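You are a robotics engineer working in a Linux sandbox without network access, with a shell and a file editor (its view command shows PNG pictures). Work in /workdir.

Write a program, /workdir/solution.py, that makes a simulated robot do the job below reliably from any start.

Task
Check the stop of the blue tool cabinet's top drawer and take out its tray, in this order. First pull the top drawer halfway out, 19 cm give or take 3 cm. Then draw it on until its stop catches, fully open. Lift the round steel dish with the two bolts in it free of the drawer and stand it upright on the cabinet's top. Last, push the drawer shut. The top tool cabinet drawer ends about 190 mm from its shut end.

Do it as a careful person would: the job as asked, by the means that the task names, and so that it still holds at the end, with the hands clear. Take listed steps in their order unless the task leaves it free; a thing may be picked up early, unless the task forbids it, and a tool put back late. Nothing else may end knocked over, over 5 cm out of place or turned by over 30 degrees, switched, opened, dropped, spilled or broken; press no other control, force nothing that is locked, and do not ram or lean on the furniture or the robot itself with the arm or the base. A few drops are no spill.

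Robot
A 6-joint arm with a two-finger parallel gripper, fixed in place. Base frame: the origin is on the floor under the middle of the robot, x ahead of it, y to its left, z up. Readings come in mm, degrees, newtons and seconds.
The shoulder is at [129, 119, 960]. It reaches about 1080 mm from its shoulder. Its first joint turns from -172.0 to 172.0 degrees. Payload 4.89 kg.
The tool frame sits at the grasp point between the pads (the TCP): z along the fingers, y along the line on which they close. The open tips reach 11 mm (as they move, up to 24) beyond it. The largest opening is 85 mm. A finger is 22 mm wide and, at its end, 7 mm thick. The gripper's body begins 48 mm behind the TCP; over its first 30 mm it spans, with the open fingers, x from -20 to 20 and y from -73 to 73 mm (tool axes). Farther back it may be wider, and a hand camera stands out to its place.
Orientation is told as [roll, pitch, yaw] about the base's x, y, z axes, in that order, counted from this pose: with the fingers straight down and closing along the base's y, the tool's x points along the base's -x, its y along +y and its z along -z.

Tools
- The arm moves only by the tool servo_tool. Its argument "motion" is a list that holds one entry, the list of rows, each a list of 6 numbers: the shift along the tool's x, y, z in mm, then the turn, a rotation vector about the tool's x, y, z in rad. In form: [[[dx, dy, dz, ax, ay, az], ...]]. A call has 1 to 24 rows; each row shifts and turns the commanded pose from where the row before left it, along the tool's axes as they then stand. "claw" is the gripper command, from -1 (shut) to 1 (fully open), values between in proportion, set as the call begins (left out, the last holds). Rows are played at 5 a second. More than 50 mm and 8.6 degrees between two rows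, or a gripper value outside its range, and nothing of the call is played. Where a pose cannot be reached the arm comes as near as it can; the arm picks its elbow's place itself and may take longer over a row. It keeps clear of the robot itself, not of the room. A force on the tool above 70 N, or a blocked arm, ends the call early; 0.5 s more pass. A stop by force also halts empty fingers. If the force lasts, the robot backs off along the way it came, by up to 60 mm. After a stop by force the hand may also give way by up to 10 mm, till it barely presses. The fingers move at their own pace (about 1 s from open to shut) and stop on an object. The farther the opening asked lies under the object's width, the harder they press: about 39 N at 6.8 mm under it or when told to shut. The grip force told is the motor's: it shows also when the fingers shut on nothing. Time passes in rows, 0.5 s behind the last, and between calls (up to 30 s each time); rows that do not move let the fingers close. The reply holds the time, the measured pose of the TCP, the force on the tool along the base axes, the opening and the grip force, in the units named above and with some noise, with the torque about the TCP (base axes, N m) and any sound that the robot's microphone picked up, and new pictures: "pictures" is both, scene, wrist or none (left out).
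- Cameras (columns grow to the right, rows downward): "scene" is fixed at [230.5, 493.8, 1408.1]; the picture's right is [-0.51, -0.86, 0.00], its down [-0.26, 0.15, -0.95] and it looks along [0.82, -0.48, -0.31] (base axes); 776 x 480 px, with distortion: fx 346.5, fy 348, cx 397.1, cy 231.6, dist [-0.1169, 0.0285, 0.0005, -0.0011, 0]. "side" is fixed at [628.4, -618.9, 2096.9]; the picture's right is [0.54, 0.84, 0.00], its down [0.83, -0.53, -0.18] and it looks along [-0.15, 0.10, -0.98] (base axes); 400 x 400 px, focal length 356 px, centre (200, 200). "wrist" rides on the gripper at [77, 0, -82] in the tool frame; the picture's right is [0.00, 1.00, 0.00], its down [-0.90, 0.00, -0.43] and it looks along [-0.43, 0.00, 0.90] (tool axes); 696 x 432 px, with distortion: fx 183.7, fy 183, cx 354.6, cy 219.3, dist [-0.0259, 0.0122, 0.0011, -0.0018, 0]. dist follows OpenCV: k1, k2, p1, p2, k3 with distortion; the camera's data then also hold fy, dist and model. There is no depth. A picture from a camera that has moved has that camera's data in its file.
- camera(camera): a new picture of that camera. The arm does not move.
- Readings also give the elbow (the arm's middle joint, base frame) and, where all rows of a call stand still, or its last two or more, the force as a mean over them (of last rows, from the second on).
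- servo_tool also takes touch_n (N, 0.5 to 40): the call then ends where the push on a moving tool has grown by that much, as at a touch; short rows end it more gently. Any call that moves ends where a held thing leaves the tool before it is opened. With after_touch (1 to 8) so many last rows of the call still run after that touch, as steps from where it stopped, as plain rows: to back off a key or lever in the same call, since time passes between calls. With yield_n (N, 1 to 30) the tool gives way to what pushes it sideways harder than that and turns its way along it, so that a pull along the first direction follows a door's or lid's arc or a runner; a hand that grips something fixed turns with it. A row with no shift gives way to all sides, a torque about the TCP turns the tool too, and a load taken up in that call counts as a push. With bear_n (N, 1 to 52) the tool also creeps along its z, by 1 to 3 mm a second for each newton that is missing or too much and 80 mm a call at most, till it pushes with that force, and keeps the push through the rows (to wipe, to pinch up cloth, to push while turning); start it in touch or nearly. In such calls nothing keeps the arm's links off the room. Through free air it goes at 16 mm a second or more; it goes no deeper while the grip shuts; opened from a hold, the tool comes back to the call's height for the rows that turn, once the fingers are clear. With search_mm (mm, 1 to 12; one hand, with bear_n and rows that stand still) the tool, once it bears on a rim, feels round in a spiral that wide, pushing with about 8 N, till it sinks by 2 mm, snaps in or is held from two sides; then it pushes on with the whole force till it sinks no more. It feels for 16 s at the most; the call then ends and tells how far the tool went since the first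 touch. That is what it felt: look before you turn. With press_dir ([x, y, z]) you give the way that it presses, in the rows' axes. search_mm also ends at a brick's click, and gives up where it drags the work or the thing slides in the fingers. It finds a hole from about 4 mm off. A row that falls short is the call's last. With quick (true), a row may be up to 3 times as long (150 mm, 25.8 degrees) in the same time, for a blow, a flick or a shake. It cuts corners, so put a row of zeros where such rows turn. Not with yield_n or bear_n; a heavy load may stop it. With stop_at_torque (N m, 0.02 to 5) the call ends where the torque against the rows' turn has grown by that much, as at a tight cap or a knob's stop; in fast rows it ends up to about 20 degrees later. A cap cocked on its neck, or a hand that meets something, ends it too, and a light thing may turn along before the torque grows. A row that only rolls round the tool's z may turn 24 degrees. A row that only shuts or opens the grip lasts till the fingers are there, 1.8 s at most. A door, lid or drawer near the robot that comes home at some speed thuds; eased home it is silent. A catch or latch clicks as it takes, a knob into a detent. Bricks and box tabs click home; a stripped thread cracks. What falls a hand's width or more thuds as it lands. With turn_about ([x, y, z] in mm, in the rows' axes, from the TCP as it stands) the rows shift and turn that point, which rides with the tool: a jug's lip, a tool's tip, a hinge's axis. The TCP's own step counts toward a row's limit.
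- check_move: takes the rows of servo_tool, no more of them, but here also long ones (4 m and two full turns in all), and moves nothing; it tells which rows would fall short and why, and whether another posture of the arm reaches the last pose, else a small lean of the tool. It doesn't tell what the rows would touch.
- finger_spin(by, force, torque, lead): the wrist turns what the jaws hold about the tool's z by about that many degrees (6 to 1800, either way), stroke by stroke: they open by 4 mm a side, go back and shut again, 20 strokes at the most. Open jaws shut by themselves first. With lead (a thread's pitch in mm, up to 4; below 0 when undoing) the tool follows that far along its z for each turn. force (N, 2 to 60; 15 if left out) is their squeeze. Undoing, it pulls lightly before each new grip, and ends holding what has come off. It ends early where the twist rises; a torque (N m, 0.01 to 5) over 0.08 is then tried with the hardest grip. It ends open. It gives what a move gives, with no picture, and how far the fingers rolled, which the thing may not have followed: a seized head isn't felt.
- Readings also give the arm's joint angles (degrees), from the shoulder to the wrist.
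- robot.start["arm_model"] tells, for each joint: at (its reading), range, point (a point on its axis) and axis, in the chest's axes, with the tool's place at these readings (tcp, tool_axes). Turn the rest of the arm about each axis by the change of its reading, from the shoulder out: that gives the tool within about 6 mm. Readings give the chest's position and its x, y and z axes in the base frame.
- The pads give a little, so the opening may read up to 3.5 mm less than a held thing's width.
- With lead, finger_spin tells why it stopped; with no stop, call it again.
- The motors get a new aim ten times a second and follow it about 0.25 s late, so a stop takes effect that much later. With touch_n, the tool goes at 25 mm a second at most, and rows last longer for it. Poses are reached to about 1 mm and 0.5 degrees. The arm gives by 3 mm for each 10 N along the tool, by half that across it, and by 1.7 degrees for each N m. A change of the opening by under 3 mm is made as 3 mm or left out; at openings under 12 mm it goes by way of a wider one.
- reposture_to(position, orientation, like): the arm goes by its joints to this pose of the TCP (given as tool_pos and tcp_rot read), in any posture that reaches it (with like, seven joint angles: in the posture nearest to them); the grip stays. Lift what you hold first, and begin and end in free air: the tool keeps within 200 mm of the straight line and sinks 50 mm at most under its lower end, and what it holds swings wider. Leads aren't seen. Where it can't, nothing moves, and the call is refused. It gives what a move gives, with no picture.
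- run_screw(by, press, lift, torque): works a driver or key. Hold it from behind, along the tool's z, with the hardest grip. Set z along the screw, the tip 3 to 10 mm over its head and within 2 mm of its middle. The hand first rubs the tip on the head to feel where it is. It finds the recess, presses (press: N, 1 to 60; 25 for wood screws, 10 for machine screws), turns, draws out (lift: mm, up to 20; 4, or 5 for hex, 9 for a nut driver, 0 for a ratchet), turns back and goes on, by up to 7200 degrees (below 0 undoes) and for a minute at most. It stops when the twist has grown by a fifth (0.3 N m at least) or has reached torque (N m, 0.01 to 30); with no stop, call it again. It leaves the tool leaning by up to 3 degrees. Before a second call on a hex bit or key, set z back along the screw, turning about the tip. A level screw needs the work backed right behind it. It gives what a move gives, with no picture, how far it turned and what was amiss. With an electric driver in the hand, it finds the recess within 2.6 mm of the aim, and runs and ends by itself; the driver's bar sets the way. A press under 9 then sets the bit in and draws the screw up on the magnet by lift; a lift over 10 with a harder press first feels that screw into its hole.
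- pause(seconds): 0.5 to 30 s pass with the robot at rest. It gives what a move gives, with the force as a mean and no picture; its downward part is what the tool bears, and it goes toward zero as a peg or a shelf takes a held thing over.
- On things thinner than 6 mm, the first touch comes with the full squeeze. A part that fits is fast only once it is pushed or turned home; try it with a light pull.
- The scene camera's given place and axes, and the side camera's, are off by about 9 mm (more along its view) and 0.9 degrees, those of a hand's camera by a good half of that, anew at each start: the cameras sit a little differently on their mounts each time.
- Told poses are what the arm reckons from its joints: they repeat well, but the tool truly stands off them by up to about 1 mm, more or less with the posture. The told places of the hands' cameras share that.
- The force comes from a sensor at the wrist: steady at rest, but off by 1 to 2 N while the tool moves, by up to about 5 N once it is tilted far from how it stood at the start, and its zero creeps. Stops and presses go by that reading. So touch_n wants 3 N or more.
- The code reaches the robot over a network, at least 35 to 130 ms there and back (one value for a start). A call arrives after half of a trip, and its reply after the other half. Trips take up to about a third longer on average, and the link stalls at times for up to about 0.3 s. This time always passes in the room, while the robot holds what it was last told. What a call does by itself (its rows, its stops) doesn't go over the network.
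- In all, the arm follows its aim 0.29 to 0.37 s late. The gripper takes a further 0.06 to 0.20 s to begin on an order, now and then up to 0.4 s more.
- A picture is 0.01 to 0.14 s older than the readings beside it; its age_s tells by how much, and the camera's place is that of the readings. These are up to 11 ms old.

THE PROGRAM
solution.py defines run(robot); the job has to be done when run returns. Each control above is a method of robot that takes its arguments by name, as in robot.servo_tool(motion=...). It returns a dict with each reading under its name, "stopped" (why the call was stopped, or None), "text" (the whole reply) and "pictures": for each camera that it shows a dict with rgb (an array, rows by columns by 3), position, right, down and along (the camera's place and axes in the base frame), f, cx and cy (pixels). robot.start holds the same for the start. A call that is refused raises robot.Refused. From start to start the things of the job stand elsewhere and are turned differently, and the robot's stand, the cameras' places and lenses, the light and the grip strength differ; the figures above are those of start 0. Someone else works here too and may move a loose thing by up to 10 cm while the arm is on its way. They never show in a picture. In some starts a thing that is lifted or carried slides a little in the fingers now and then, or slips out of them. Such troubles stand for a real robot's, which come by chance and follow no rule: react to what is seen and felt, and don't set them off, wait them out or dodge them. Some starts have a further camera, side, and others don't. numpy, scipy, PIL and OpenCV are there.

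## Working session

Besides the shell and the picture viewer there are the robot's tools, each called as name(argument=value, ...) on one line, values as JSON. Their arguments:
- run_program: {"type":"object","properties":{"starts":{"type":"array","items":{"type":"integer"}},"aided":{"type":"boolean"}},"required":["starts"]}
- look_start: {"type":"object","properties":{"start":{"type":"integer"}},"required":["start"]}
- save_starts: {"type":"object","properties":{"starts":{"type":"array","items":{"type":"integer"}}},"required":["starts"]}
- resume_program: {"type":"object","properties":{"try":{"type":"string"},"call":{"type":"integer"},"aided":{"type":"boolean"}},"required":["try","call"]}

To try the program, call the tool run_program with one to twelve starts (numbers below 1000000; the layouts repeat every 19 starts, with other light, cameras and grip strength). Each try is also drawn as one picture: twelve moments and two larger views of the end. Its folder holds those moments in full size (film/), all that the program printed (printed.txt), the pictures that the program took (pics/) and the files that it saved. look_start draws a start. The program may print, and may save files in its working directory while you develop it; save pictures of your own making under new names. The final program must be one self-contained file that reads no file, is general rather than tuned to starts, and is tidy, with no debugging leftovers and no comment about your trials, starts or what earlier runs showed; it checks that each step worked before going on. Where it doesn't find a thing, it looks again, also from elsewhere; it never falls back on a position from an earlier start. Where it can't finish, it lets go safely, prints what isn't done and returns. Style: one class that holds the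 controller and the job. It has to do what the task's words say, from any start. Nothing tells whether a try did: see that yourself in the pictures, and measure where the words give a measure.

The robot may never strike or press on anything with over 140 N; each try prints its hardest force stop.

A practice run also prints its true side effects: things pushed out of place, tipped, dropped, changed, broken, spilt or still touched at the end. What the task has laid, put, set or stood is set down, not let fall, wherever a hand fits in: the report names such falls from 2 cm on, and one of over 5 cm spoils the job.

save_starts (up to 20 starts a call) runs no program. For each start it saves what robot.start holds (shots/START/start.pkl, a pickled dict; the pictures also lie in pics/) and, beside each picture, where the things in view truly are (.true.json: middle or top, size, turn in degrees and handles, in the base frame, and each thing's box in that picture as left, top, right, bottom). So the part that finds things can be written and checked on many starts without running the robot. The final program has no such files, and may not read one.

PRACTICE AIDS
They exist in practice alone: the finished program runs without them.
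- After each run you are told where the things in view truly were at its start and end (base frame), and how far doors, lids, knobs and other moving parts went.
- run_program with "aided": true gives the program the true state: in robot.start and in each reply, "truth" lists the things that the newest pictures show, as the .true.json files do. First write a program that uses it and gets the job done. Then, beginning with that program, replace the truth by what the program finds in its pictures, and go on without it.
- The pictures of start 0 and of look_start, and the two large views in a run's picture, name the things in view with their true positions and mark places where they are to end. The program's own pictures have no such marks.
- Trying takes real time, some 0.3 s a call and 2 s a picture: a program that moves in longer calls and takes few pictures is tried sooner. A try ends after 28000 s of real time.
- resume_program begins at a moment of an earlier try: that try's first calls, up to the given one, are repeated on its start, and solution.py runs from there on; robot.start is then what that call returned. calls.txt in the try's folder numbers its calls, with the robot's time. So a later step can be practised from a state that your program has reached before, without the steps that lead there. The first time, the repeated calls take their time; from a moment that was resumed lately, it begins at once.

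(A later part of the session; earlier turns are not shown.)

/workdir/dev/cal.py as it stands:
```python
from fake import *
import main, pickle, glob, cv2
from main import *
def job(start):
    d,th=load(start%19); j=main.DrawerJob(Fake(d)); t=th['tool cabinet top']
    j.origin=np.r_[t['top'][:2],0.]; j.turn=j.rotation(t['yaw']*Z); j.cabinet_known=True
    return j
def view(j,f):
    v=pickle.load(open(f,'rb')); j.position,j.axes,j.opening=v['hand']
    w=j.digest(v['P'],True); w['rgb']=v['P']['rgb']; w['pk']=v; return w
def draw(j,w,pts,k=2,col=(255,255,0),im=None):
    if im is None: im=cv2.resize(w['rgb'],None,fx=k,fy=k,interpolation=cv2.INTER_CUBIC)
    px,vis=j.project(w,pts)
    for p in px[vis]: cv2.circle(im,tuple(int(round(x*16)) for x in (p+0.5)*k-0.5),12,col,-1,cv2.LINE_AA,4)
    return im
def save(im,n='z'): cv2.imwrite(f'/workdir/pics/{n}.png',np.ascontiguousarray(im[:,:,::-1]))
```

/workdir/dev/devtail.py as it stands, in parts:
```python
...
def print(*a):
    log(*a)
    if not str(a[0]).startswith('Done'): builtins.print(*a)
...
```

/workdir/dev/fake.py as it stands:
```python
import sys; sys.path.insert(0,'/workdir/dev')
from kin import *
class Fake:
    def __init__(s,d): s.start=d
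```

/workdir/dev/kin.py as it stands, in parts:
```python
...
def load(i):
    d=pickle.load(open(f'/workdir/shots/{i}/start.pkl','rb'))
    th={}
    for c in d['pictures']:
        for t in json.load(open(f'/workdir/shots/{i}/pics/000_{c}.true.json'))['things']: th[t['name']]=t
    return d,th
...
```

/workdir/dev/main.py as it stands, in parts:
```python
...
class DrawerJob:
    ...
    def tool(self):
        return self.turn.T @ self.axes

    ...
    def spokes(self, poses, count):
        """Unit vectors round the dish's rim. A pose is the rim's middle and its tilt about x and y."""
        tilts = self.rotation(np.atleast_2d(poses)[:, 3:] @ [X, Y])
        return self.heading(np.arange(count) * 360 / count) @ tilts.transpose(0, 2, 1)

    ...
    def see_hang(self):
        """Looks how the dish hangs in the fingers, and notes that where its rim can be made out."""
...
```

```bash
cd /workdir/runs; sed -n '/the dish best/,/Done: stand/p' 013_start108/log.txt | grep "look\|fit_dish\|see_hang" | cut -c1-120; cd ../dev; cat > h1.py <<'E'
from cal import *
import sys
def setup(f):
    v=pickle.load(open(f,'rb')); s=int(f.split('start')[1].split('/')[0]); j=job(s)
    w=view(j,f); j.origin,j.turn,j.mount,j.travel,j.dish=v['origin'],v['turn'],v['mount'],v['travel'],v['dish']
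    j.look=lambda:w
    return j,w
def nominal(j):
    s=np.sign(j.tool[2,1]); fl=np.radians(18)
    up=np.array([0,s*np.sin(fl),-np.cos(fl)]); inw=np.array([0,s*np.cos(fl),np.sin(fl)])
    j.hang=np.array([72*inw-[0,0,2],up])
if __name__=='__main__':
  ims=[]
  for f in sys.argv[1:]:
    j,w=setup('/workdir/runs/'+f+'.pkl'); nominal(j); j.see_hang()
    m,u=j.hang@j.tool.T; tilt=np.degrees(np.cross(Z,u))[:2]; pose=np.r_[j.tcp+m,tilt]
    im=draw(j,w,pose[:3]+75*j.spokes(pose,90)[0],k=2,col=(255,0,0))
    ims.append(im[200:700,300:1100] )
    print(f,j.hang[0]@j.hang[1],pose)
  while len(ims)%2: ims.append(ims[0]*0)
  save(np.vstack([np.hstack(ims[i:i+2]) for i in range(0,len(ims),2)]))
E
OMP_NUM_THREADS=1 python h1.py 013_start108/v11 013_start108/v12 013_start108/v13 013_start108/v14
```

```text
  look v10 w 25.5 
 fit_dish -> [-236.  -129.5 1002.     0.     0. ] 0.00  (0.0s)
 fit_dish -> [  -3.4 -413.9  894.4    0.3    0.1] 0.97  (0.0s)
  look v11 w 5.1 
 fit_dish -> [  -5.  -417.3  906.1    0.8   -2.5] 0.98  (0.0s)
 see_hang -> depth 2.6 [ 2.5 69.5 22.7] [  1.5  34.4 -93.9]  (0.2s)
  look v12 w 5.1 
 fit_dish -> [   0.1 -415.3 1040.1    1.6   -1.3] 0.69  (0.0s)
 see_hang -> depth 8.2 [ 2.1 67.5 18. ] [  4.2  36.8 -92.9]  (0.2s)
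  look v13 w 5.1 
 fit_dish -> [  12.7 -110.5 1027.5   -2.9    2.8] 0.82  (0.0s)
 see_hang -> depth -4.7 [ 2.4 71.8 29.2] [ -1.   32.  -94.7]  (0.2s)
  look v14 w 5.1 
 fit_dish -> [  20.  -110.4 1036.    -0.2   -0. ] 0.82  (0.0s)
 see_hang -> depth -4.8 [ 2.6 71.7 29.2] [ -1.3  31.9 -94.8]  (0.2s)
  look v15 w 5.1 
 fit_dish -> [  23.8 -109.  1003.1    0.7   -0.8] 0.92  (0.0s)
 see_hang -> depth 2.6 [ 2.  69.7 22.4] [  0.6  34.  -94.1]  (0.2s)
  look v16 w 84.7 
 fit_dish -> [  25.2 -109.5 1002.8    0.3    0. ] 1.00  (0.0s)
 fit_dish -> [-191.3 -423.3  893.9    0.2   -0. ] 0.00  (0.0s)
013_start108/v11 2.6160990479549038 [-5.00120244e+00 -4.17272325e+02  9.06144638e+02  7.67068443e-01
 -2.53642281e+00]
013_start108/v12 1.0979742410237556 [-4.72542681e+00 -4.15633472e+02  1.03505828e+03  2.11964661e-01
  3.63166285e-01]
013_start108/v13 -4.778101502052276 [  12.66767779 -110.51597902 1027.3787669    -3.01102456    2.80070057]
013_start108/v14 1.9021130325903035 [ 2.59208905e+01 -1.07914741e+02  1.04344936e+03  5.94325473e-01
  6.05567039e-01]
```

View /workdir/pics/z.png

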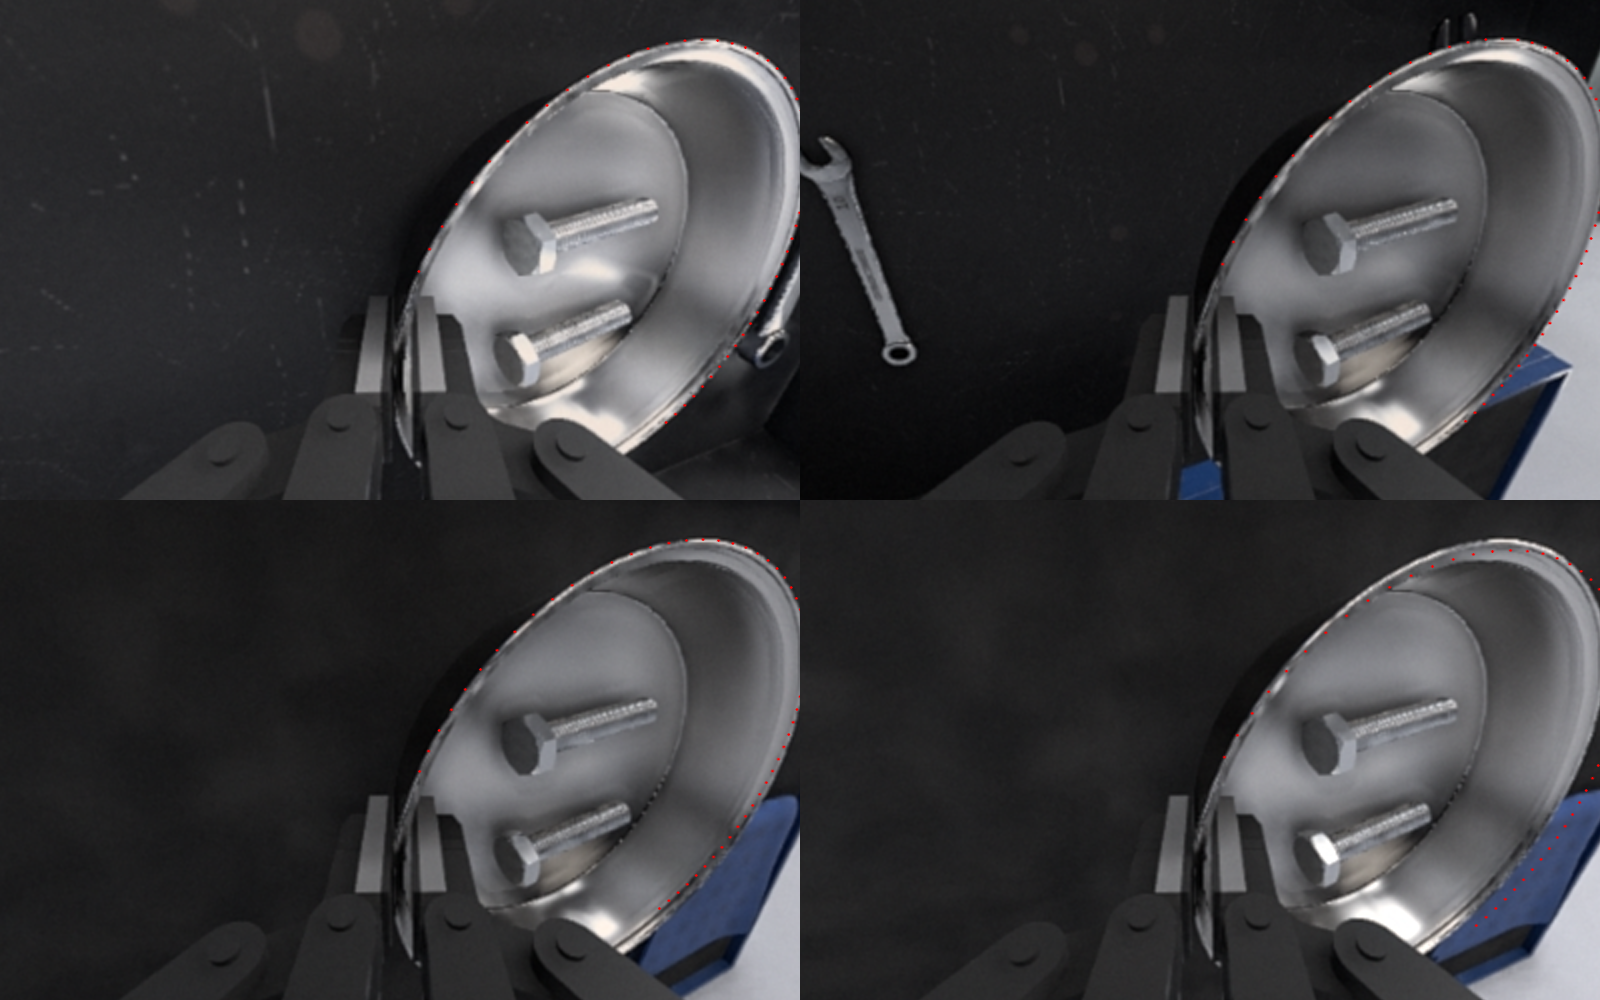

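```bash
cd /workdir/dev; wc -l main.py devtail.py; cat main.py | sed -n 1,330p
```

```text
  884 main.py
   45 devtail.py
  929 total
"""Check the stop of the tool cabinet's top drawer, stand its parts dish on the top, shut the drawer.

Units are mm, degrees and newtons. Unless said otherwise, places are in the cabinet's frame: origin
on the floor under the middle of its top, x to the right as seen from the front, y into it, z up.
"""
import itertools

import cv2
import numpy as np
from scipy.optimize import least_squares
from scipy.sparse.csgraph import dijkstra
from scipy.spatial.transform import Rotation

X, Y, Z = np.eye(3)

# The cabinet, with its top drawer shut.
HALF_WIDTH, HALF_DEPTH, RIM_WIDTH = 340.0, 229.5, 8.7
MAT_Z, RIM_Z = 960.0, 968.0
FACE_Y, LIP_Y, PANEL_BACK_Y = -230.0, -264.0, -210.0
PULL_TOP_Z, PULL_MID_Z, PULL_HEIGHT = 928.0, 916.0, 24.0
FLOOR_Z, INNER_HALF_WIDTH = 852.0, 292.0
HALFWAY, FULL_TRAVEL = 190.0, 375.0

# The dish, how far under its rim the TCP holds its wall, and how high it is carried over the mat.
DISH_RADIUS, WALL_RADIUS, DISH_HEIGHT, DISH_FLARE = 75.0, 72.0, 42.0, 18.0
GRIP_DEPTH, CARRY_HEIGHT = 2.0, 34.0

# The hand, and balls (base frame x, y, z, radius) round the robot's own camera mast.
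MAX_OPENING, TIP_REACH = 85.0, 24.0
FINGERS_DOWN = np.diag([-1.0, 1.0, -1.0])
PALM = [(0, 0, -190, 45), (0, 0, -145, 45), (0, 0, -100, 45), (77, 0, -82, 28),
        (0, 42, -62, 26), (0, -42, -62, 26)]
FINGERS = [(0, 46, 4, 14), (0, 0, 4, 14), (0, -46, 4, 14), (0, 52, -28, 18), (0, -52, -28, 18)]
MAST = [(-78, -160, z, 42) for z in range(950, 1500, 60)] + [(x, -160, 1545, 70) for x in (-70, -15)]


class DrawerJob:
    def __init__(self, robot):
        self.robot = robot
        self.origin, self.turn = np.zeros(3), np.eye(3)  # the cabinet's frame in the base frame
        self.cabinet_known = False
        self.mount = np.zeros(6)  # how the hand camera sits off its told place: shift, turn
        self.travel = 0.0  # how far the drawer is out
        self.dish = None  # the middle of the standing dish's rim
        self.hang = None  # the middle of the held dish's rim and its upward axis, in the tool's frame
        self.read_arm(robot.start)
        self.note(robot.start)

    # ---------------------------------------------------------------- geometry

    @staticmethod
    def unit(vector):
        vector = np.asarray(vector, float)
        return vector / np.linalg.norm(vector, axis=-1, keepdims=True)

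    @staticmethod
    def heading(angle):
        """Level unit vectors at these angles from x."""
        angle = np.radians(angle)[..., None]
        return np.cos(angle) * X + np.sin(angle) * Y

    @staticmethod
    def rotation(vector):
        """The matrix of a turn about this vector by its length."""
        return Rotation.from_rotvec(vector, degrees=True).as_matrix()

    def tool_axes(self, pointing, closing):
        z = self.unit(pointing)
        y = self.unit(closing - z * (closing @ z))
        return np.column_stack([np.cross(y, z), y, z])

    def to_base(self, points):
        return np.asarray(points, float) @ self.turn.T + self.origin

    def to_cabinet(self, points):
        return (points - self.origin) @ self.turn

    @property
    def tcp(self):
        return self.to_cabinet(self.position)

    @property
    def tool(self):
        return self.turn.T @ self.axes

    # ---------------------------------------------------------------- the arm's model

    def read_arm(self, start):
        model = start["arm_model"]
        moving = [i for i, (low, high) in enumerate(model["range"]) if high > low]
        point, axis = np.array(model["point"])[moving], np.array(model["axis"])[moving]
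        self.moving, self.limits = moving, np.array(model["range"])[moving]
        self.shoulder = point[0] + start["chest position"]
        self.upper_arm = np.linalg.norm(np.cross(point[2] - point[1], axis[1]))
        self.forearm = np.linalg.norm(np.cross(point[3] - point[2], axis[1]))
        self.side_step = (point[4] - point[0]) @ axis[1]
        self.wrist_link = abs((point[5] - point[4]) @ axis[4])
        self.hand_length = abs((model["tcp"] - point[4]) @ axis[5])

    def chain(self, postures):
        """The joints' places, the TCP and the tool's axes in the base frame, for n postures."""
        postures = np.atleast_2d(postures)
        _, lean, bend, pitch, swing, roll = np.radians(postures).T[..., None]
        out = self.heading(postures[:, 0])
        side = np.cross(Z, out)
        elbow = self.shoulder + self.upper_arm * (np.sin(lean) * out + np.cos(lean) * Z)
        wrist = elbow + self.forearm * (np.sin(lean + bend) * out + np.cos(lean + bend) * Z)
        link = np.cos(pitch - lean - bend) * out + np.sin(pitch - lean - bend) * Z
        z = np.cos(swing) * side + np.sin(swing) * np.cross(side, link)
        y = np.cos(roll) * np.cross(link, z) + np.sin(roll) * link
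        step = self.side_step * side
        centre = wrist + step + self.wrist_link * link
        joints = [self.shoulder + step, elbow + step, elbow, wrist, wrist + step, centre]
        return joints, centre + self.hand_length * z, np.stack([np.cross(y, z), y, z], axis=-1)

    def solve(self, points, axes):
        """The elbow-up postures that put the tool at these poses; NaN where there is none."""
        points = self.to_base(np.atleast_2d(points))
        axes = np.broadcast_to(self.turn @ axes, (len(points), 3, 3))
        y, z = axes[..., 1], axes[..., 2]
        centre = points - self.hand_length * z - self.shoulder
        with np.errstate(invalid="ignore", divide="ignore"):
            bearing = np.arctan2(centre[:, 1], centre[:, 0])
            bearing -= np.arcsin(self.side_step / np.hypot(centre[:, 0], centre[:, 1]))
            out = self.heading(np.degrees(bearing))
            side = np.cross(Z, out)
            link = self.unit(np.cross(z, side))
            wrist = centre - self.wrist_link * link
            far, high = np.sum(wrist * out, 1), wrist[:, 2]
            a, b = self.upper_arm, self.forearm
            bend = np.arccos((far ** 2 + high ** 2 - a ** 2 - b ** 2) / (2 * a * b))
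            lean = np.arctan2(far, high) - np.arctan2(b * np.sin(bend), a + b * np.cos(bend))
            pitch = np.arctan2(link[:, 2], np.sum(link * out, 1)) + lean + bend
            swing = np.arccos(np.sum(z * side, 1))
            roll = np.arctan2(np.sum(y * link, 1), np.sum(y * np.cross(link, z), 1))
            middle = self.limits.mean(1)
            angles = np.degrees(np.column_stack([bearing, lean, bend, pitch, swing, roll]))
            return (angles - middle + 180) % 360 - 180 + middle

    def joint_room(self, postures):
        """Degrees left to the nearest joint limit, or to a nearly straight elbow or wrist."""
        room = np.minimum(postures - self.limits[:, 0], self.limits[:, 1] - postures).min(1)
        straight = np.minimum(postures[:, 2] - 8, 78 - abs(postures[:, 4] - 90))
        return np.nan_to_num(np.minimum(room, straight), nan=-90)

    def obstacles(self, travel):
        """Boxes (low corner, high corner) round the cabinet, the wall, the drawer and the dish."""
        half, under = INNER_HALF_WIDTH, FLOOR_Z - 17
        boxes = [((-HALF_WIDTH, FACE_Y, 0), (HALF_WIDTH + 70, HALF_DEPTH, MAT_Z + 20)),
                 ((-3000, HALF_DEPTH, 0), (3000, 3000, 3000)),
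                 ((-half, LIP_Y, 0), (half, FACE_Y, PULL_TOP_Z)),
                 ((-half - 18, LIP_Y - travel, under), (half + 18, PANEL_BACK_Y - travel, PULL_TOP_Z)),
                 ((-half, FACE_Y - travel, under), (half, FACE_Y, FLOOR_Z + DISH_HEIGHT)),
                 ((-half - 6, FACE_Y - travel, under), (-half, FACE_Y, PULL_TOP_Z)),
                 ((half, FACE_Y - travel, under), (half + 6, FACE_Y, PULL_TOP_Z))]
        if self.dish is not None:
            reach = DISH_RADIUS * (X + Y)
            boxes.append((self.dish - reach - DISH_HEIGHT * Z, self.dish + reach))
        return np.array(boxes, float)

    def clearance(self, postures, travel, fingers):
        """The least gap of the arm and hand, taken as balls, to the furniture and to the robot."""
        def link(index, count, radius):
            centres = np.linspace(joints[index], joints[index + 1], count, axis=1)
            return np.dstack([centres, np.full(centres.shape[:2], radius)])

        def gap(balls, others):
            balls, others = balls[:, :, None], others[:, None]
            apart = np.linalg.norm(balls[..., :3] - others[..., :3], axis=-1)
            return np.min(apart - balls[..., 3] - others[..., 3], axis=(1, 2))

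        joints, tcp, axes = self.chain(postures)
        upper, fore, wrist = link(0, 7, 62), link(2, 7, 50), link(4, 2, 50)
        hand = np.tile(np.array(PALM + FINGERS if fingers else PALM, float), (len(tcp), 1, 1))
        hand[..., :3] = tcp[:, None] + hand[..., :3] @ axes.transpose(0, 2, 1)
        end, arm = np.hstack([wrist, hand]), np.hstack([upper, fore, wrist, hand])
        base = [[*self.shoulder - drop * Z, radius] for drop, radius in ((0, 80), (100, 100), (260, 210))]
        gaps = [gap(end, upper), gap(end, np.array([base])), gap(hand[:, 2:], fore), gap(arm, np.array([MAST]))]
        if self.cabinet_known:
            boxes, centres = self.obstacles(travel), self.to_cabinet(arm[:, :, None, :3])
            outside = np.linalg.norm(centres - np.clip(centres, boxes[:, 0], boxes[:, 1]), axis=-1)
            gaps.append(np.min(outside - arm[..., 3:], axis=(1, 2)))
        return np.nan_to_num(np.min(gaps, axis=0), nan=-90)

    def ease(self, points, axes, travel=None, fingers=False):
        """How well the arm takes these poses: 1 with room to spare, 0 or less not at all."""
        postures = self.solve(points, axes)
        gap = self.clearance(postures, self.travel if travel is None else travel, fingers)
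        return np.minimum(np.minimum(self.joint_room(postures) / 22, gap / 18), 1)

    def route(self, goal):
        """The shortest chain of postures, among scattered ones, that leads clear to the goal; or None."""
        def free(postures, slack):
            return ((self.joint_room(postures) >= room + slack / 4)
                    & (self.clearance(postures, self.travel, True) >= gap + slack))

        ends = np.array([self.posture, goal])
        room = min(3, self.joint_room(ends).min() - 0.5)
        gap = min(30, self.clearance(ends, self.travel, True).min() - 3)
        dice = np.random.default_rng(0)
        upright = [ends[:, 0].mean(), 0, 75, 75, 90, ends[:, 5].mean()]
        vias = dice.dirichlet([0.4] * 3, 400) @ [*ends, upright] + dice.normal(0, 9, (400, 6))
        nodes = np.vstack([ends, vias[free(vias, 16)]])
        lengths = np.linalg.norm((nodes[:, None] - nodes) * [1, 1, 0.8, 0.5, 0.5, 0.3], axis=-1) + 10
        for _ in range(400):
            distance, toward = dijkstra(lengths, indices=1, return_predecessors=True)
            if np.isinf(distance[0]):
                break
            stops = [0]
            while stops[-1] != 1:
                stops.append(toward[stops[-1]])
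            blocked = [(a, b) for a, b in zip(stops, stops[1:])
                       if not free(np.linspace(nodes[a], nodes[b], 50), 0).all()]
            if not blocked:
                return nodes[stops]
            for a, b in blocked:
                lengths[a, b] = lengths[b, a] = np.inf
        return None

    # ---------------------------------------------------------------- moving

    def note(self, reply):
        self.position = np.array(reply["tool_pos"])
        self.axes = Rotation.from_euler("xyz", reply["tcp_rot"], degrees=True).as_matrix() @ FINGERS_DOWN
        self.posture = np.array(reply["joint angles"])[self.moving]
        self.opening = reply["grip_width"]
        self.touched = "force" in (reply.get("stopped") or "")

    def play(self, rows, opening=None, **options):
        """Plays the rows; tells whether they all ran."""
        if opening is not None:
            options["claw"] = 2 * opening / MAX_OPENING - 1
        rows = np.asarray(rows, float)
        for first in range(0, len(rows), 24):
            reply = self.robot.servo_tool(motion=[rows[first:first + 24].tolist()], **options)
            self.note(reply)
            if reply["stopped"] or "out of reach" in reply["text"]:
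                return False
        return True

    def rows_through(self, places, axes):
        """The rows that lead from the present pose through these poses of the base frame."""
        places, axes = np.vstack([self.position, places]), np.vstack([self.axes[None], axes])
        back = axes[:-1].transpose(0, 2, 1)
        shifts = (back @ np.diff(places, axis=0)[..., None])[..., 0]
        return np.hstack([shifts, Rotation.from_matrix(back @ axes[1:]).as_rotvec()])

    def glide(self, point, axes, step, **options):
        """Goes straight to a pose."""
        way = self.to_base(point) - self.position
        turn = Rotation.from_matrix(self.turn @ axes @ self.axes.T).as_rotvec(degrees=True)
        count = int(max(np.linalg.norm(way) / step, np.linalg.norm(turn) / 2)) + 1
        share = np.linspace(0, 1, count + 1)[1:, None]
        rows = self.rows_through(self.position + share * way, self.rotation(share * turn) @ self.axes)
        return self.play(rows, **options)

    def shift(self, way, step=10.0, **options):
        """Moves on from the commanded pose without turning."""
        count = int(np.linalg.norm(way) / step) + 1
        return self.play([np.r_[way @ self.tool / count, 0, 0, 0]] * count, **options)

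    def set_fingers(self, opening, rows=5, **options):
        self.play(np.zeros((rows, 6)), opening, **options)

    def grip(self, width, slack, **options):
        """Shuts the fingers; tells whether they hold something of this width."""
        self.set_fingers(0, 7, **options)
        return abs(self.opening - width) < slack

    def go_to(self, posture, opening):
        """Goes through free air to a posture; tells whether the arm got there."""
        route = self.route(posture)
        if route is None:
            return False
        fine = np.vstack([np.linspace(a, b, 200) for a, b in zip(route, route[1:])])
        _, places, axes = self.chain(fine)
        steps = self.rows_through(places, axes)
        cost = np.cumsum(np.maximum(np.linalg.norm(steps[:, :3], axis=1) / 38,
                                    np.linalg.norm(steps[:, 3:], axis=1) / 0.125))
        picked = np.searchsorted(cost, np.linspace(0, cost[-1], int(cost[-1]) + 2)[1:])
        self.play(self.rows_through(places[picked], axes[picked]), opening)
        if self.touched:
            raise RuntimeError("the arm met something on its way")
        return np.abs(self.posture - posture).max() < 4

    def take_best(self, plans, opening):
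        """Goes to the first pose of the best plan that works out; returns it from its point on, or None.

        A plan is (ease, merit, point, axes, anything else).
        """
        for plan in sorted((p for p in plans if p[0] > 0.15), key=lambda p: -p[0] - p[1])[:8]:
            if self.go_to(self.solve(plan[2], plan[3])[0], opening):
                return plan[2:]
        return None

    def reach(self, what, plans, opening):
        plan = self.take_best(plans, opening)
        if plan is None:
            raise RuntimeError(f"the arm finds no way to {what}")
        return plan

    # ---------------------------------------------------------------- pictures

    def digest(self, picture, on_hand):
        """A picture with its colour cast taken out, as brightness and blueness."""
        rgb = picture["rgb"].astype(np.float32)
        light = rgb.mean(2)
        grey = (np.ptp(rgb, axis=2) < 0.45 * light) & (light > 60) & (light < 235)
        level = 130.0
        if grey.sum() > 500:
            rgb /= np.median(rgb[grey] / light[grey][:, None], axis=0)
            level = float(np.clip(np.median(light[grey]), 100, 150))
        return {"light": cv2.GaussianBlur(rgb.mean(2), (0, 0), 0.7),
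                "blue": cv2.GaussianBlur(rgb[..., 2] - rgb[..., 0], (0, 0), 0.7),
                "level": level, "place": np.array(picture["position"], float),
                "axes": np.column_stack([picture["right"], picture["down"], picture["along"]]),
                "focal": np.array([picture["f"], picture.get("fy", picture["f"])]),
                "centre": np.array([picture["cx"], picture["cy"]]) - 0.5,
                "dist": np.array(picture.get("dist", np.zeros(5)), float),
                "hand": (self.position, self.axes, self.opening) if on_hand else None}

    def look(self):
        return self.digest(self.robot.camera(camera="wrist")["pictures"]["wrist"], True)

    def look_at(self, target, distances, roll):
        """Points the hand, and with it the camera, at a target from the robot's side, and looks."""
        home = self.to_cabinet(self.shoulder) - target
        bearing = np.degrees(np.arctan2(home[1], home[0]))
        plans = []
        for distance, slant, aside in itertools.product(distances, range(0, 61, 10), (0, -25, 25)):
```

```bash
cd /workdir/dev; cat main.py | sed -n 330,760p
```

```text
        for distance, slant, aside in itertools.product(distances, range(0, 61, 10), (0, -25, 25)):
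            across = self.heading(bearing + aside - 90)
            axes = self.rotation(-slant * across) @ self.tool_axes(-Z, across) @ self.rotation(roll * Z)
            point = target - distance * axes[:, 2]
            merit = -slant / 120 - abs(aside) / 400 - abs(distance - distances[0]) / 600
            plans.append((self.ease(point, axes, fingers=True)[0], merit, point, axes))
        self.take_best(plans, MAX_OPENING)
        return self.look()

    def camera_pose(self, view):
        """The camera's place and axes in the base frame."""
        if view["hand"] is None:
            return view["place"], view["axes"]
        return view["place"] + view["axes"] @ self.mount[:3], view["axes"] @ self.rotation(self.mount[3:])

    def project(self, view, points):
        """The pixels of these points, and whether each is in the picture and not behind the hand."""
        place, axes = self.camera_pose(view)
        sight = self.to_base(points) - place
        seen = sight @ axes
        ahead = seen[..., 2] > 0.35 * np.linalg.norm(seen, axis=-1)
        x, y = np.moveaxis(seen[..., :2] / np.where(ahead, seen[..., 2], 1e9)[..., None], -1, 0)
        k1, k2, p1, p2, k3 = view["dist"]
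        r2 = x * x + y * y
        gain = 1 + r2 * (k1 + r2 * (k2 + r2 * k3))
        bent = np.stack([x * gain + 2 * p1 * x * y + p2 * (r2 + 2 * x * x),
                         y * gain + 2 * p2 * x * y + p1 * (r2 + 2 * y * y)], axis=-1)
        pixels = bent * view["focal"] + view["centre"]
        size = np.array(view["light"].shape[::-1])
        visible = ahead & ((pixels > 2) & (pixels < size - 3)).all(-1)
        if view["hand"] is not None:
            position, tool, opening = view["hand"]
            eye, sight = (place - position) @ tool, sight @ tool
            share = (14 - eye[0]) / np.minimum(sight[..., 0], -1e-6)
            across, beyond = abs(eye[1] + share * sight[..., 1]), eye[2] + share * sight[..., 2]
            tips = TIP_REACH - 13 * (opening / MAX_OPENING) ** 2
            visible &= (beyond > tips + 6) | (across > opening / 2 + 14 + 0.7 * (tips - beyond))
        return pixels, visible

    @staticmethod
    def pick(image, pixels):
        pixels = pixels.astype(np.float32)
        return cv2.remap(image, pixels[..., 0], pixels[..., 1], cv2.INTER_LINEAR,
                         borderMode=cv2.BORDER_REPLICATE)

    def top_view(self, view, xs, ys, height):
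        """Brightness, blueness and visibility on a level grid, rows along y."""
        grid = np.stack([*np.meshgrid(xs, ys), np.full((len(ys), len(xs)), height)], axis=-1)
        pixels, visible = self.project(view, grid)
        return self.pick(view["light"], pixels), self.pick(view["blue"], pixels), visible

    def match_border(self, view, channel, border, reach):
        """Finds, within so many pixels of each point of a border, where the channel rises inward.

        Returns which points were found, their pixels and normals, and how many points were in sight.
        """
        points, alongs, inwards = border
        pixels, visible = self.project(view, points)
        normal = self.unit(self.project(view, points + alongs)[0] - pixels + 1e-9)[:, ::-1] * [1, -1]
        normal *= np.sign(np.sum((self.project(view, points + inwards)[0] - pixels) * normal, 1))[:, None]
        offsets = np.arange(-reach - 1, reach + 1.01, 0.25)
        profile = self.pick(view[channel], pixels[:, None] + offsets[:, None] * normal[:, None])
        rise = profile[:, 8:] - profile[:, :-8]
        peak = rise.argmax(1)
        found = visible & (rise.max(1) > 8) & (peak > 0) & (peak < rise.shape[1] - 1)
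        pixels = pixels + offsets[peak + 4][:, None] * normal
        return found, pixels[found], normal[found], visible.sum()

    def border_misses(self, view, points, match):
        """By how many pixels these points of a border lie off where it was found."""
        found, pixels, normal, _ = match
        return np.sum((self.project(view, points[found])[0] - pixels) * normal, 1)

    @staticmethod
    def soften(misses, softness):
        """Residuals whose squares count for little once they are far beyond the softness."""
        return np.sign(misses) * np.sqrt(np.log1p((misses / softness) ** 2))

    # ---------------------------------------------------------------- finding the cabinet

    def search_cabinet(self, views):
        """Puts the cabinet's frame where a black mat in a blue rim fits best; returns the fit."""
        self.origin, self.turn = np.zeros(3), np.eye(3)
        cell = 10.0
        grid = np.arange(-1800, 1801, cell)
        mats, blues, weights = [], [], []
        for view in views:
            light, blue, visible = self.top_view(view, grid, grid, (MAT_Z + RIM_Z) / 2)
            blue = np.clip((blue / (light + 10) - 0.2) / 0.25, 0, 1)
            dark = np.clip((0.52 - light / view["level"]) / 0.12, -1, 1)
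            mats.append(visible * np.minimum(dark, 1 - 2 * blue))
            blues.append(visible * blue)
            weights.append(visible)
        weight = np.maximum(np.sum(weights, 0), 1)
        mat = (np.sum(mats, 0) / weight).astype(np.float32)
        blue = cv2.dilate((np.sum(blues, 0) / weight).astype(np.float32), np.ones((3, 3)))
        near = np.arange(-480, 481, cell)
        around = np.stack([*np.meshgrid(near, near), np.zeros((len(near),) * 2)], axis=-1)
        best = (-np.inf, None, None)
        for angle in np.arange(0, 180, 3.0):
            edge = (abs(around @ self.rotation(angle * Z))[..., :2] - [HALF_WIDTH, HALF_DEPTH]).max(-1)
            inside, rim, outside = edge < -15, abs(edge + 3) < 8, (edge > 5) & (edge < 60)
            shape = inside / inside.sum() - outside / outside.sum()
            fit = (cv2.matchTemplate(mat, shape.astype(np.float32), cv2.TM_CCORR)
                   + cv2.matchTemplate(blue, (2 * rim / rim.sum()).astype(np.float32), cv2.TM_CCORR))
            _, score, _, (column, row) = cv2.minMaxLoc(fit)
            if score > best[0]:
                best = (score, angle, np.array([grid[column], grid[row], 0]) - near[0] * (X + Y))
        score, angle, self.origin = best
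        self.turn = self.rotation(angle * Z)
        if self.to_cabinet(self.shoulder)[1] > 0:
            self.turn = self.rotation((angle + 180) * Z)
        return score / 4

    def outline(self, view):
        """Points on the borders of the rim's blue paint, with the way along and the way into it."""
        eye = self.to_cabinet(self.camera_pose(view)[0])
        points, alongs, inwards = [], [], []
        for out, half, length in ((X, HALF_WIDTH, HALF_DEPTH), (-X, HALF_WIDTH, HALF_DEPTH),
                                  (Y, HALF_DEPTH, HALF_WIDTH), (-Y, HALF_DEPTH, HALF_WIDTH)):
            along = np.cross(Z, out)
            inner = half - RIM_WIDTH
            borders = [(inner, RIM_Z if eye @ out > inner else MAT_Z, out)]
            if eye @ out < half - 15:
                borders.append((half, RIM_Z, -out))
            for distance, height, into_paint in borders:
                for s in np.linspace(30 - length, length - 30, 40):
                    points.append(distance * out + s * along + height * Z)
                    alongs.append(along)
                    inwards.append(into_paint)
        return np.array(points), np.array(alongs), np.array(inwards)

    def fit_cabinet(self, views):
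        """Refines the cabinet's frame and the hand camera's seat; returns the share that fits."""
        def misses(values):
            self.origin, self.turn = np.r_[values[:2], 0], self.rotation(values[2] * Z)
            self.mount = values[3:]
            return np.concatenate([self.border_misses(view, border[0], match)
                                   for view, border, match in zip(views, borders, matches)])

        def cost(values):
            return np.r_[self.soften(misses(values), softness), values[3:6] / 2.5, values[6:] / 0.25]

        values = np.r_[self.origin[:2], np.degrees(np.arctan2(self.turn[1, 0], self.turn[0, 0])), self.mount]
        share = 0.0
        for reach, softness in ((14, 4.0), (8, 2.0), (4, 1.0), (2.5, 0.6)):
            borders = [self.outline(view) for view in views]
            matches = [self.match_border(view, "blue", border, reach) for view, border in zip(views, borders)]
            if sum(match[0].sum() for match in matches) < 60:
                return 0.0
            values = least_squares(cost, values, max_nfev=20).x
            share = np.sum(abs(misses(values)) < 1) / sum(match[3] for match in matches)
        return share

    def find_cabinet(self):
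        views = [self.digest(picture, name == "wrist")
                 for name, picture in self.robot.start["pictures"].items()]
        first = self.posture[0]
        for aside in (0, 45, -45, 90, -90, 135, -135):
            self.go_to(np.array([np.clip(first + aside, -60, 160), 0, 62, 85, 90, 0]), MAX_OPENING)
            views.append(self.look())
            if self.search_cabinet(views) < 0.45:
                continue
            self.cabinet_known = True
            close = [self.look_at(MAT_Z * Z, (480, 560, 640), -90)]
            if self.search_cabinet(close) > 0.5 and self.fit_cabinet(close) > 0.6:
                close.append(self.look_at(MAT_Z * Z - 60 * Y, (280, 360, 440), 0))
                close.append(self.look_at(MAT_Z * Z, (420, 500, 580), 90))
                if self.fit_cabinet(close) > 0.75:
                    return
            views += close
            self.cabinet_known, self.mount = False, np.zeros(6)
        raise RuntimeError("the cabinet is not to be seen")

    # ---------------------------------------------------------------- the drawer

    def read_drawer(self, view):
        """How far the drawer is out, by where its blue front meets the bright pull; or None."""
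        def band(image, start, end):
            return np.mean([np.roll(image, -i, 0) for i in range(start, end)], 0)

        ys = np.arange(FACE_Y + 40, FACE_Y - FULL_TRAVEL - 60, -1.0)
        light, blue, visible = self.top_view(view, np.arange(-260, 261, 10.0), ys, PULL_TOP_Z)
        paint = np.clip(blue / (light + 10) / 0.5, 0, 1)
        edge = (band(paint, -10, 0) - band(paint, 0, 10)) * (band(light, 6, 28) > 0.55 * view["level"])
        seen = band(visible, -10, 28) == 1
        score = np.sum(edge * seen, 1) / np.maximum(seen.sum(1), 15)
        score[:20] = score[-30:] = 0
        if score.max() < 0.25:
            return None
        first = np.argmax(score > 0.6 * score.max())
        return FACE_Y - ys[first + score[first:first + 12].argmax()]

    def measure_drawer(self):
        front = np.array([0, FACE_Y - self.travel, PULL_TOP_Z])
        for roll, distances in ((0, (260, 340, 420)), (90, (340, 420)), (-90, (500, 420))):
            travel = self.read_drawer(self.look_at(front, distances, roll))
            if travel is not None:
                self.travel = max(travel, 0.0)
                return
        raise RuntimeError("the drawer's front is not to be seen")

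    def draw(self, goal, width, **options):
        """Takes the held drawer toward a travel until it is there, is stopped or is lost."""
        for _ in range(4):
            before = self.tcp[1]
            done = self.shift((self.travel - goal) * Y, **options)
            self.travel += before - self.tcp[1]
            if done or self.touched or abs(self.opening - width) > 6:
                return

    def plan_lip_grips(self):
        plans = []
        for x, yaw, up, goal in itertools.product(range(-220, 221, 55), range(-45, 46, 15), (Z, -Z),
                                                  (HALFWAY, 140, 95)):
            axes = self.tool_axes(self.heading(90 - yaw), up)
            at = np.array([x, LIP_Y + 1, PULL_MID_Z])
            ease = min(self.ease(at - np.outer([t, t + 45], Y), axes, t).min() for t in (self.travel, goal))
            merit = (goal - HALFWAY) / 400 - abs(x) / 2000 - abs(yaw) / 600
            plans.append((ease, merit, at - (self.travel + 45) * Y, axes, goal))
        return plans

    def pull_by_lip(self):
        """Pinches the pull from above and below with a level hand and draws toward halfway."""
        before, axes, goal = self.reach("the drawer's pull", self.plan_lip_grips(), 58)
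        self.glide(before + 45 * Y, axes, 5, touch_n=8)
        if self.grip(PULL_HEIGHT, 5, yield_n=3):
            self.draw(goal, PULL_HEIGHT, yield_n=5)
        self.set_fingers(58)
        self.shift(-45 * Y)

    def plan_front_grips(self, goal):
        plans = []
        for x, closing, tilt in itertools.product(range(-220, 221, 55), (Y, -Y), (0, -20, 20)):
            axes = self.rotation(tilt * Y) @ self.tool_axes(-Z, closing)
            at = np.array([x, (LIP_Y + PANEL_BACK_Y) / 2, PULL_TOP_Z - 2])
            ease = min(self.ease([at - t * Y, at - t * Y + 70 * Z], axes, t).min()
                       for t in np.linspace(self.travel, goal, 3))
            plans.append((ease, -abs(x) / 1500 - abs(tilt) / 100, at - self.travel * Y + 70 * Z, axes))
        return plans

    def pull_by_front(self, goal):
        """Grips the drawer's front and its pull from above and draws to a travel, or to the stop.

        Tells whether the drawer was stopped there.
        """
        above, axes = self.reach("the drawer's front", self.plan_front_grips(goal), 78)
        width, stopped = PANEL_BACK_Y - LIP_Y, False
        if self.glide(above - 70 * Z, axes, 5, touch_n=8) and self.grip(width, 6, yield_n=3):
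            self.draw(min(goal, FULL_TRAVEL - 20), width, yield_n=5)
            if goal == FULL_TRAVEL:
                self.draw(goal + 20, width, step=3, touch_n=16)
                stopped = self.touched and abs(self.opening - width) < 6
        self.set_fingers(78)
        self.shift(70 * Z)
        return stopped

    def open_halfway(self):
        self.measure_drawer()
        for _ in range(5):
            if self.travel < 80:
                self.pull_by_lip()
            else:
                self.pull_by_front(HALFWAY)
            self.measure_drawer()
            if abs(self.travel - HALFWAY) < 12:
                return
        raise RuntimeError(f"the drawer stays {self.travel:.0f} mm out")

    def open_fully(self):
        for _ in range(3):
            caught = self.pull_by_front(FULL_TRAVEL)
            self.measure_drawer()
            if caught and abs(self.travel - FULL_TRAVEL) < 10:
                return
        raise RuntimeError(f"the drawer is {self.travel:.0f} mm out and its stop was not felt")

    def plan_pushes(self):
        plans = []
        for x, slant, roll in itertools.product(range(-220, 221, 55), (30, 15), (0, 90, -90)):
            lean = self.rotation(slant * X)
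            axes = lean @ self.tool_axes(-Z, -X) @ self.rotation(roll * Z)
            tip = lean @ [0, 7 if roll else 11, -TIP_REACH]
            at = np.array([x, LIP_Y, PULL_MID_Z - 1]) - tip
            ease = min(self.ease([at - t * Y, at - (t + 25) * Y + 60 * Z], axes, t).min()
                       for t in np.linspace(0, self.travel, 4))
            merit = -abs(x) / 1500 - abs(roll) / 600 + slant / 300
            plans.append((ease, merit, at - (self.travel + 25) * Y + 60 * Z, axes, at))
        return plans

    def push_home(self):
        """Pushes the pull with the shut fingertips and eases the drawer home; tells whether it came."""
        above, axes, home = self.reach("the drawer's pull", self.plan_pushes(), 0)
        came = False
        if self.glide(above - 60 * Z, axes, 5, touch_n=8):
            if self.glide(home - 20 * Y, axes, 8, touch_n=30):
                self.shift(40 * Y, 2, touch_n=12)
                came = self.touched and abs(self.tcp[1] - home[1]) < 10
            self.travel = min(max(home[1] - self.tcp[1], 0.0), self.travel)
        self.shift(-25 * Y)
        self.shift(60 * Z, 20)
        return came

    def shut_drawer(self):
        for _ in range(3):
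            came = self.push_home()
            self.measure_drawer()
            if came and self.travel < 6:
                return
        raise RuntimeError(f"the drawer stays {self.travel:.0f} mm out")

    # ---------------------------------------------------------------- finding the dish

    def spokes(self, poses, count):
        """Unit vectors round the dish's rim. A pose is the rim's middle and its tilt about x and y."""
        tilts = self.rotation(np.atleast_2d(poses)[:, 3:] @ [X, Y])
        return self.heading(np.arange(count) * 360 / count) @ tilts.transpose(0, 2, 1)

    def in_the_open(self, view, points):
        """Whether the cabinet's top leaves each of these points in sight."""
        eye = self.to_cabinet(self.camera_pose(view)[0])
        share = np.clip((RIM_Z - points[..., 2]) / np.maximum(eye[2] - points[..., 2], 1), 0, 1)
        return (points[..., 2] > MAT_Z) | (points[..., 1] + share * (eye[1] - points[..., 1]) < FACE_Y)

    def search_dish(self, view, poses):
        """That of these poses in which the dish's rim is brightest against what lies round it."""
        spokes = self.spokes(poses, 36)
        inner, outer = (poses[:, None, :3] + (DISH_RADIUS + off) * spokes for off in (-3, 4))
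        (inside, seen), (outside, also) = self.project(view, inner), self.project(view, outer)
        light = np.log(view["light"] + 20)
        contrast = np.clip(self.pick(light, inside) - self.pick(light, outside), -0.6, 0.6)
        return poses[np.argmax(np.sum(contrast * (seen & also & self.in_the_open(view, outer)), 1))]

    def fit_dish(self, view, pose, play):
        """Refines the dish's pose, given the play in its values; adds the share of the rim that fits."""
        def rim(values):
            return (values[:3] + DISH_RADIUS * self.spokes(values, 90)[0])[shown]

        def cost(values):
            misses = self.border_misses(view, rim(values), match)
            return np.r_[self.soften(misses, softness), (values - first) / play]

        first, share = pose, 0.0
        shown = self.in_the_open(view, pose[:3] + DISH_RADIUS * self.spokes(pose, 90)[0])
        if shown.sum() < 25:
            return pose, 0.0
        for reach, softness in ((6, 2.0), (2.5, 0.8)):
            out = self.spokes(pose, 90)[0, shown]
            match = self.match_border(view, "light", (rim(pose), np.cross(Z, out), -out), reach)
            if match[0].sum() < 25:
                return pose, 0.0
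            pose = least_squares(cost, pose).x
            share = np.sum(abs(self.border_misses(view, rim(pose), match)) < 1.2) / max(match[3], 45)
        return pose, share

    def see_dish(self, view):
        """The pose of the dish that stands in the drawer or on the top; or None."""
        edge = DISH_RADIUS - 15
        places = [(MAT_Z, HALF_WIDTH - edge, -HALF_DEPTH, HALF_DEPTH - edge),
                  (FLOOR_Z, INNER_HALF_WIDTH - edge, PANEL_BACK_Y - self.travel + edge, FACE_Y + 30)]
        found = []
        for floor, half, front, back in places:
            poses = np.array([[x, y, floor + DISH_HEIGHT, 0, 0]
                              for x in np.arange(-half, half, 4) for y in np.arange(front, back, 4)])
            found.append(self.fit_dish(view, self.search_dish(view, poses), (20, 20, 0.8, 0.6, 0.6)))
        pose, share = max(found, key=lambda fit: fit[1])
        return pose if share > 0.65 else None

    def find_dish(self, near):
        """Looks for the dish near a place, then all over the drawer and the top; returns its pose."""
        inside = np.array([0, FACE_Y - self.travel / 2, FLOOR_Z])
        for target, roll in ((near, 0), (inside, 90), (MAT_Z * Z, 90), (inside + 150 * Y, 0),
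                             (inside, -90), (MAT_Z * Z, -90)):
            pose = self.see_dish(self.look_at(target, (260, 340, 420), roll))
            if pose is not None:
                self.dish = pose[:3]
                return pose
        raise RuntimeError("the dish is not to be seen standing in the drawer or on the top")

    def see_hang(self):
        """Looks how the dish hangs in the fingers, and notes that where its rim can be made out."""
        outward = self.unit((self.tool @ self.hang[0]) * [-1, -1, 0])
        poses = []
        for slide, sag, swing in itertools.product(range(-4, 23, 3), range(-4, 41, 2), range(-28, 29, 4)):
            tilt = swing * outward - sag * np.cross(Z, outward)
            wall = self.tcp + (slide - GRIP_DEPTH) * self.tool[:, 2]
            poses.append(np.r_[wall - self.rotation(tilt) @ outward * WALL_RADIUS, tilt[:2]])
        view = self.look()
        pose, share = self.fit_dish(view, self.search_dish(view, np.array(poses)), 3)
        if share > 0.65:
            self.hang = np.array([pose[:3] - self.tcp, self.rotation(pose[3:] @ [X, Y]) @ Z]) @ self.tool

    def map_top(self, view):
        """A function that tells how far places on the top are from anything but bare mat."""
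        cell = 4.0
        xs, ys = (np.arange(-half, half + 1, cell) for half in (HALF_WIDTH, HALF_DEPTH))
        light, blue, visible = self.top_view(view, xs, ys, MAT_Z + 6)
        usual = np.median(light[visible]) if visible.any() else 0
        light = np.where(visible, light, usual)
        mat = np.minimum(cv2.medianBlur(np.clip(light, 0, 255).astype(np.uint8), 21), 1.5 * usual)
        bare = visible & (light < 1.35 * mat + 16) & (blue < 0.35 * light + 8)
        free = np.pad(bare[2:-2, 2:-2], 2).astype(np.uint8)
        room = cv2.distanceTransform(free, cv2.DIST_L2, cv2.DIST_MASK_PRECISE) * cell
        return lambda places: self.pick(room, (places[None, :, :2] - [xs[0], ys[0]]) / cell)[0]

    # ---------------------------------------------------------------- moving the dish

    def wall_grip(self, side, flip):
        """The TCP, from the rim's middle, and the axes for a grip on the dish's wall at this side."""
        out = self.heading(side)
        axes = self.rotation(DISH_FLARE * np.cross(Z, out)) @ self.tool_axes(-Z, flip * out)
        return WALL_RADIUS * out + GRIP_DEPTH * axes[:, 2], axes

    def carry_way(self, spot):
        """Where the rim's middle goes: off the floor, clear of the top, up, and over to the spot."""
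        way = [self.dish + 15 * Z]
        if self.dish[2] < MAT_Z and self.dish[1] > FACE_Y - DISH_RADIUS - 20:
            way.append(np.array([way[0][0], FACE_Y - DISH_RADIUS - 30, way[0][2]]))
        over = spot + CARRY_HEIGHT * Z
        return np.array([*way, [*way[-1][:2], over[2]], over])

    def free_spots(self):
        """Places on the top with room for the dish, and a function that tells the room at a place."""
        spots = np.array([[x, y, MAT_Z + DISH_HEIGHT]
                          for x in range(-240, 241, 10) for y in range(-140, 141, 10)])
        for distances, roll in (((300, 380, 460), 0), ((420, 500), 90), ((420, 500), -90)):
            room = self.map_top(self.look_at(MAT_Z * Z - 80 * Y, distances, roll))
            roomy = room(spots) > DISH_RADIUS + 8
            if roomy.sum() > 5:
                return spots[roomy], room
        raise RuntimeError("there is no room for the dish on the top")
```

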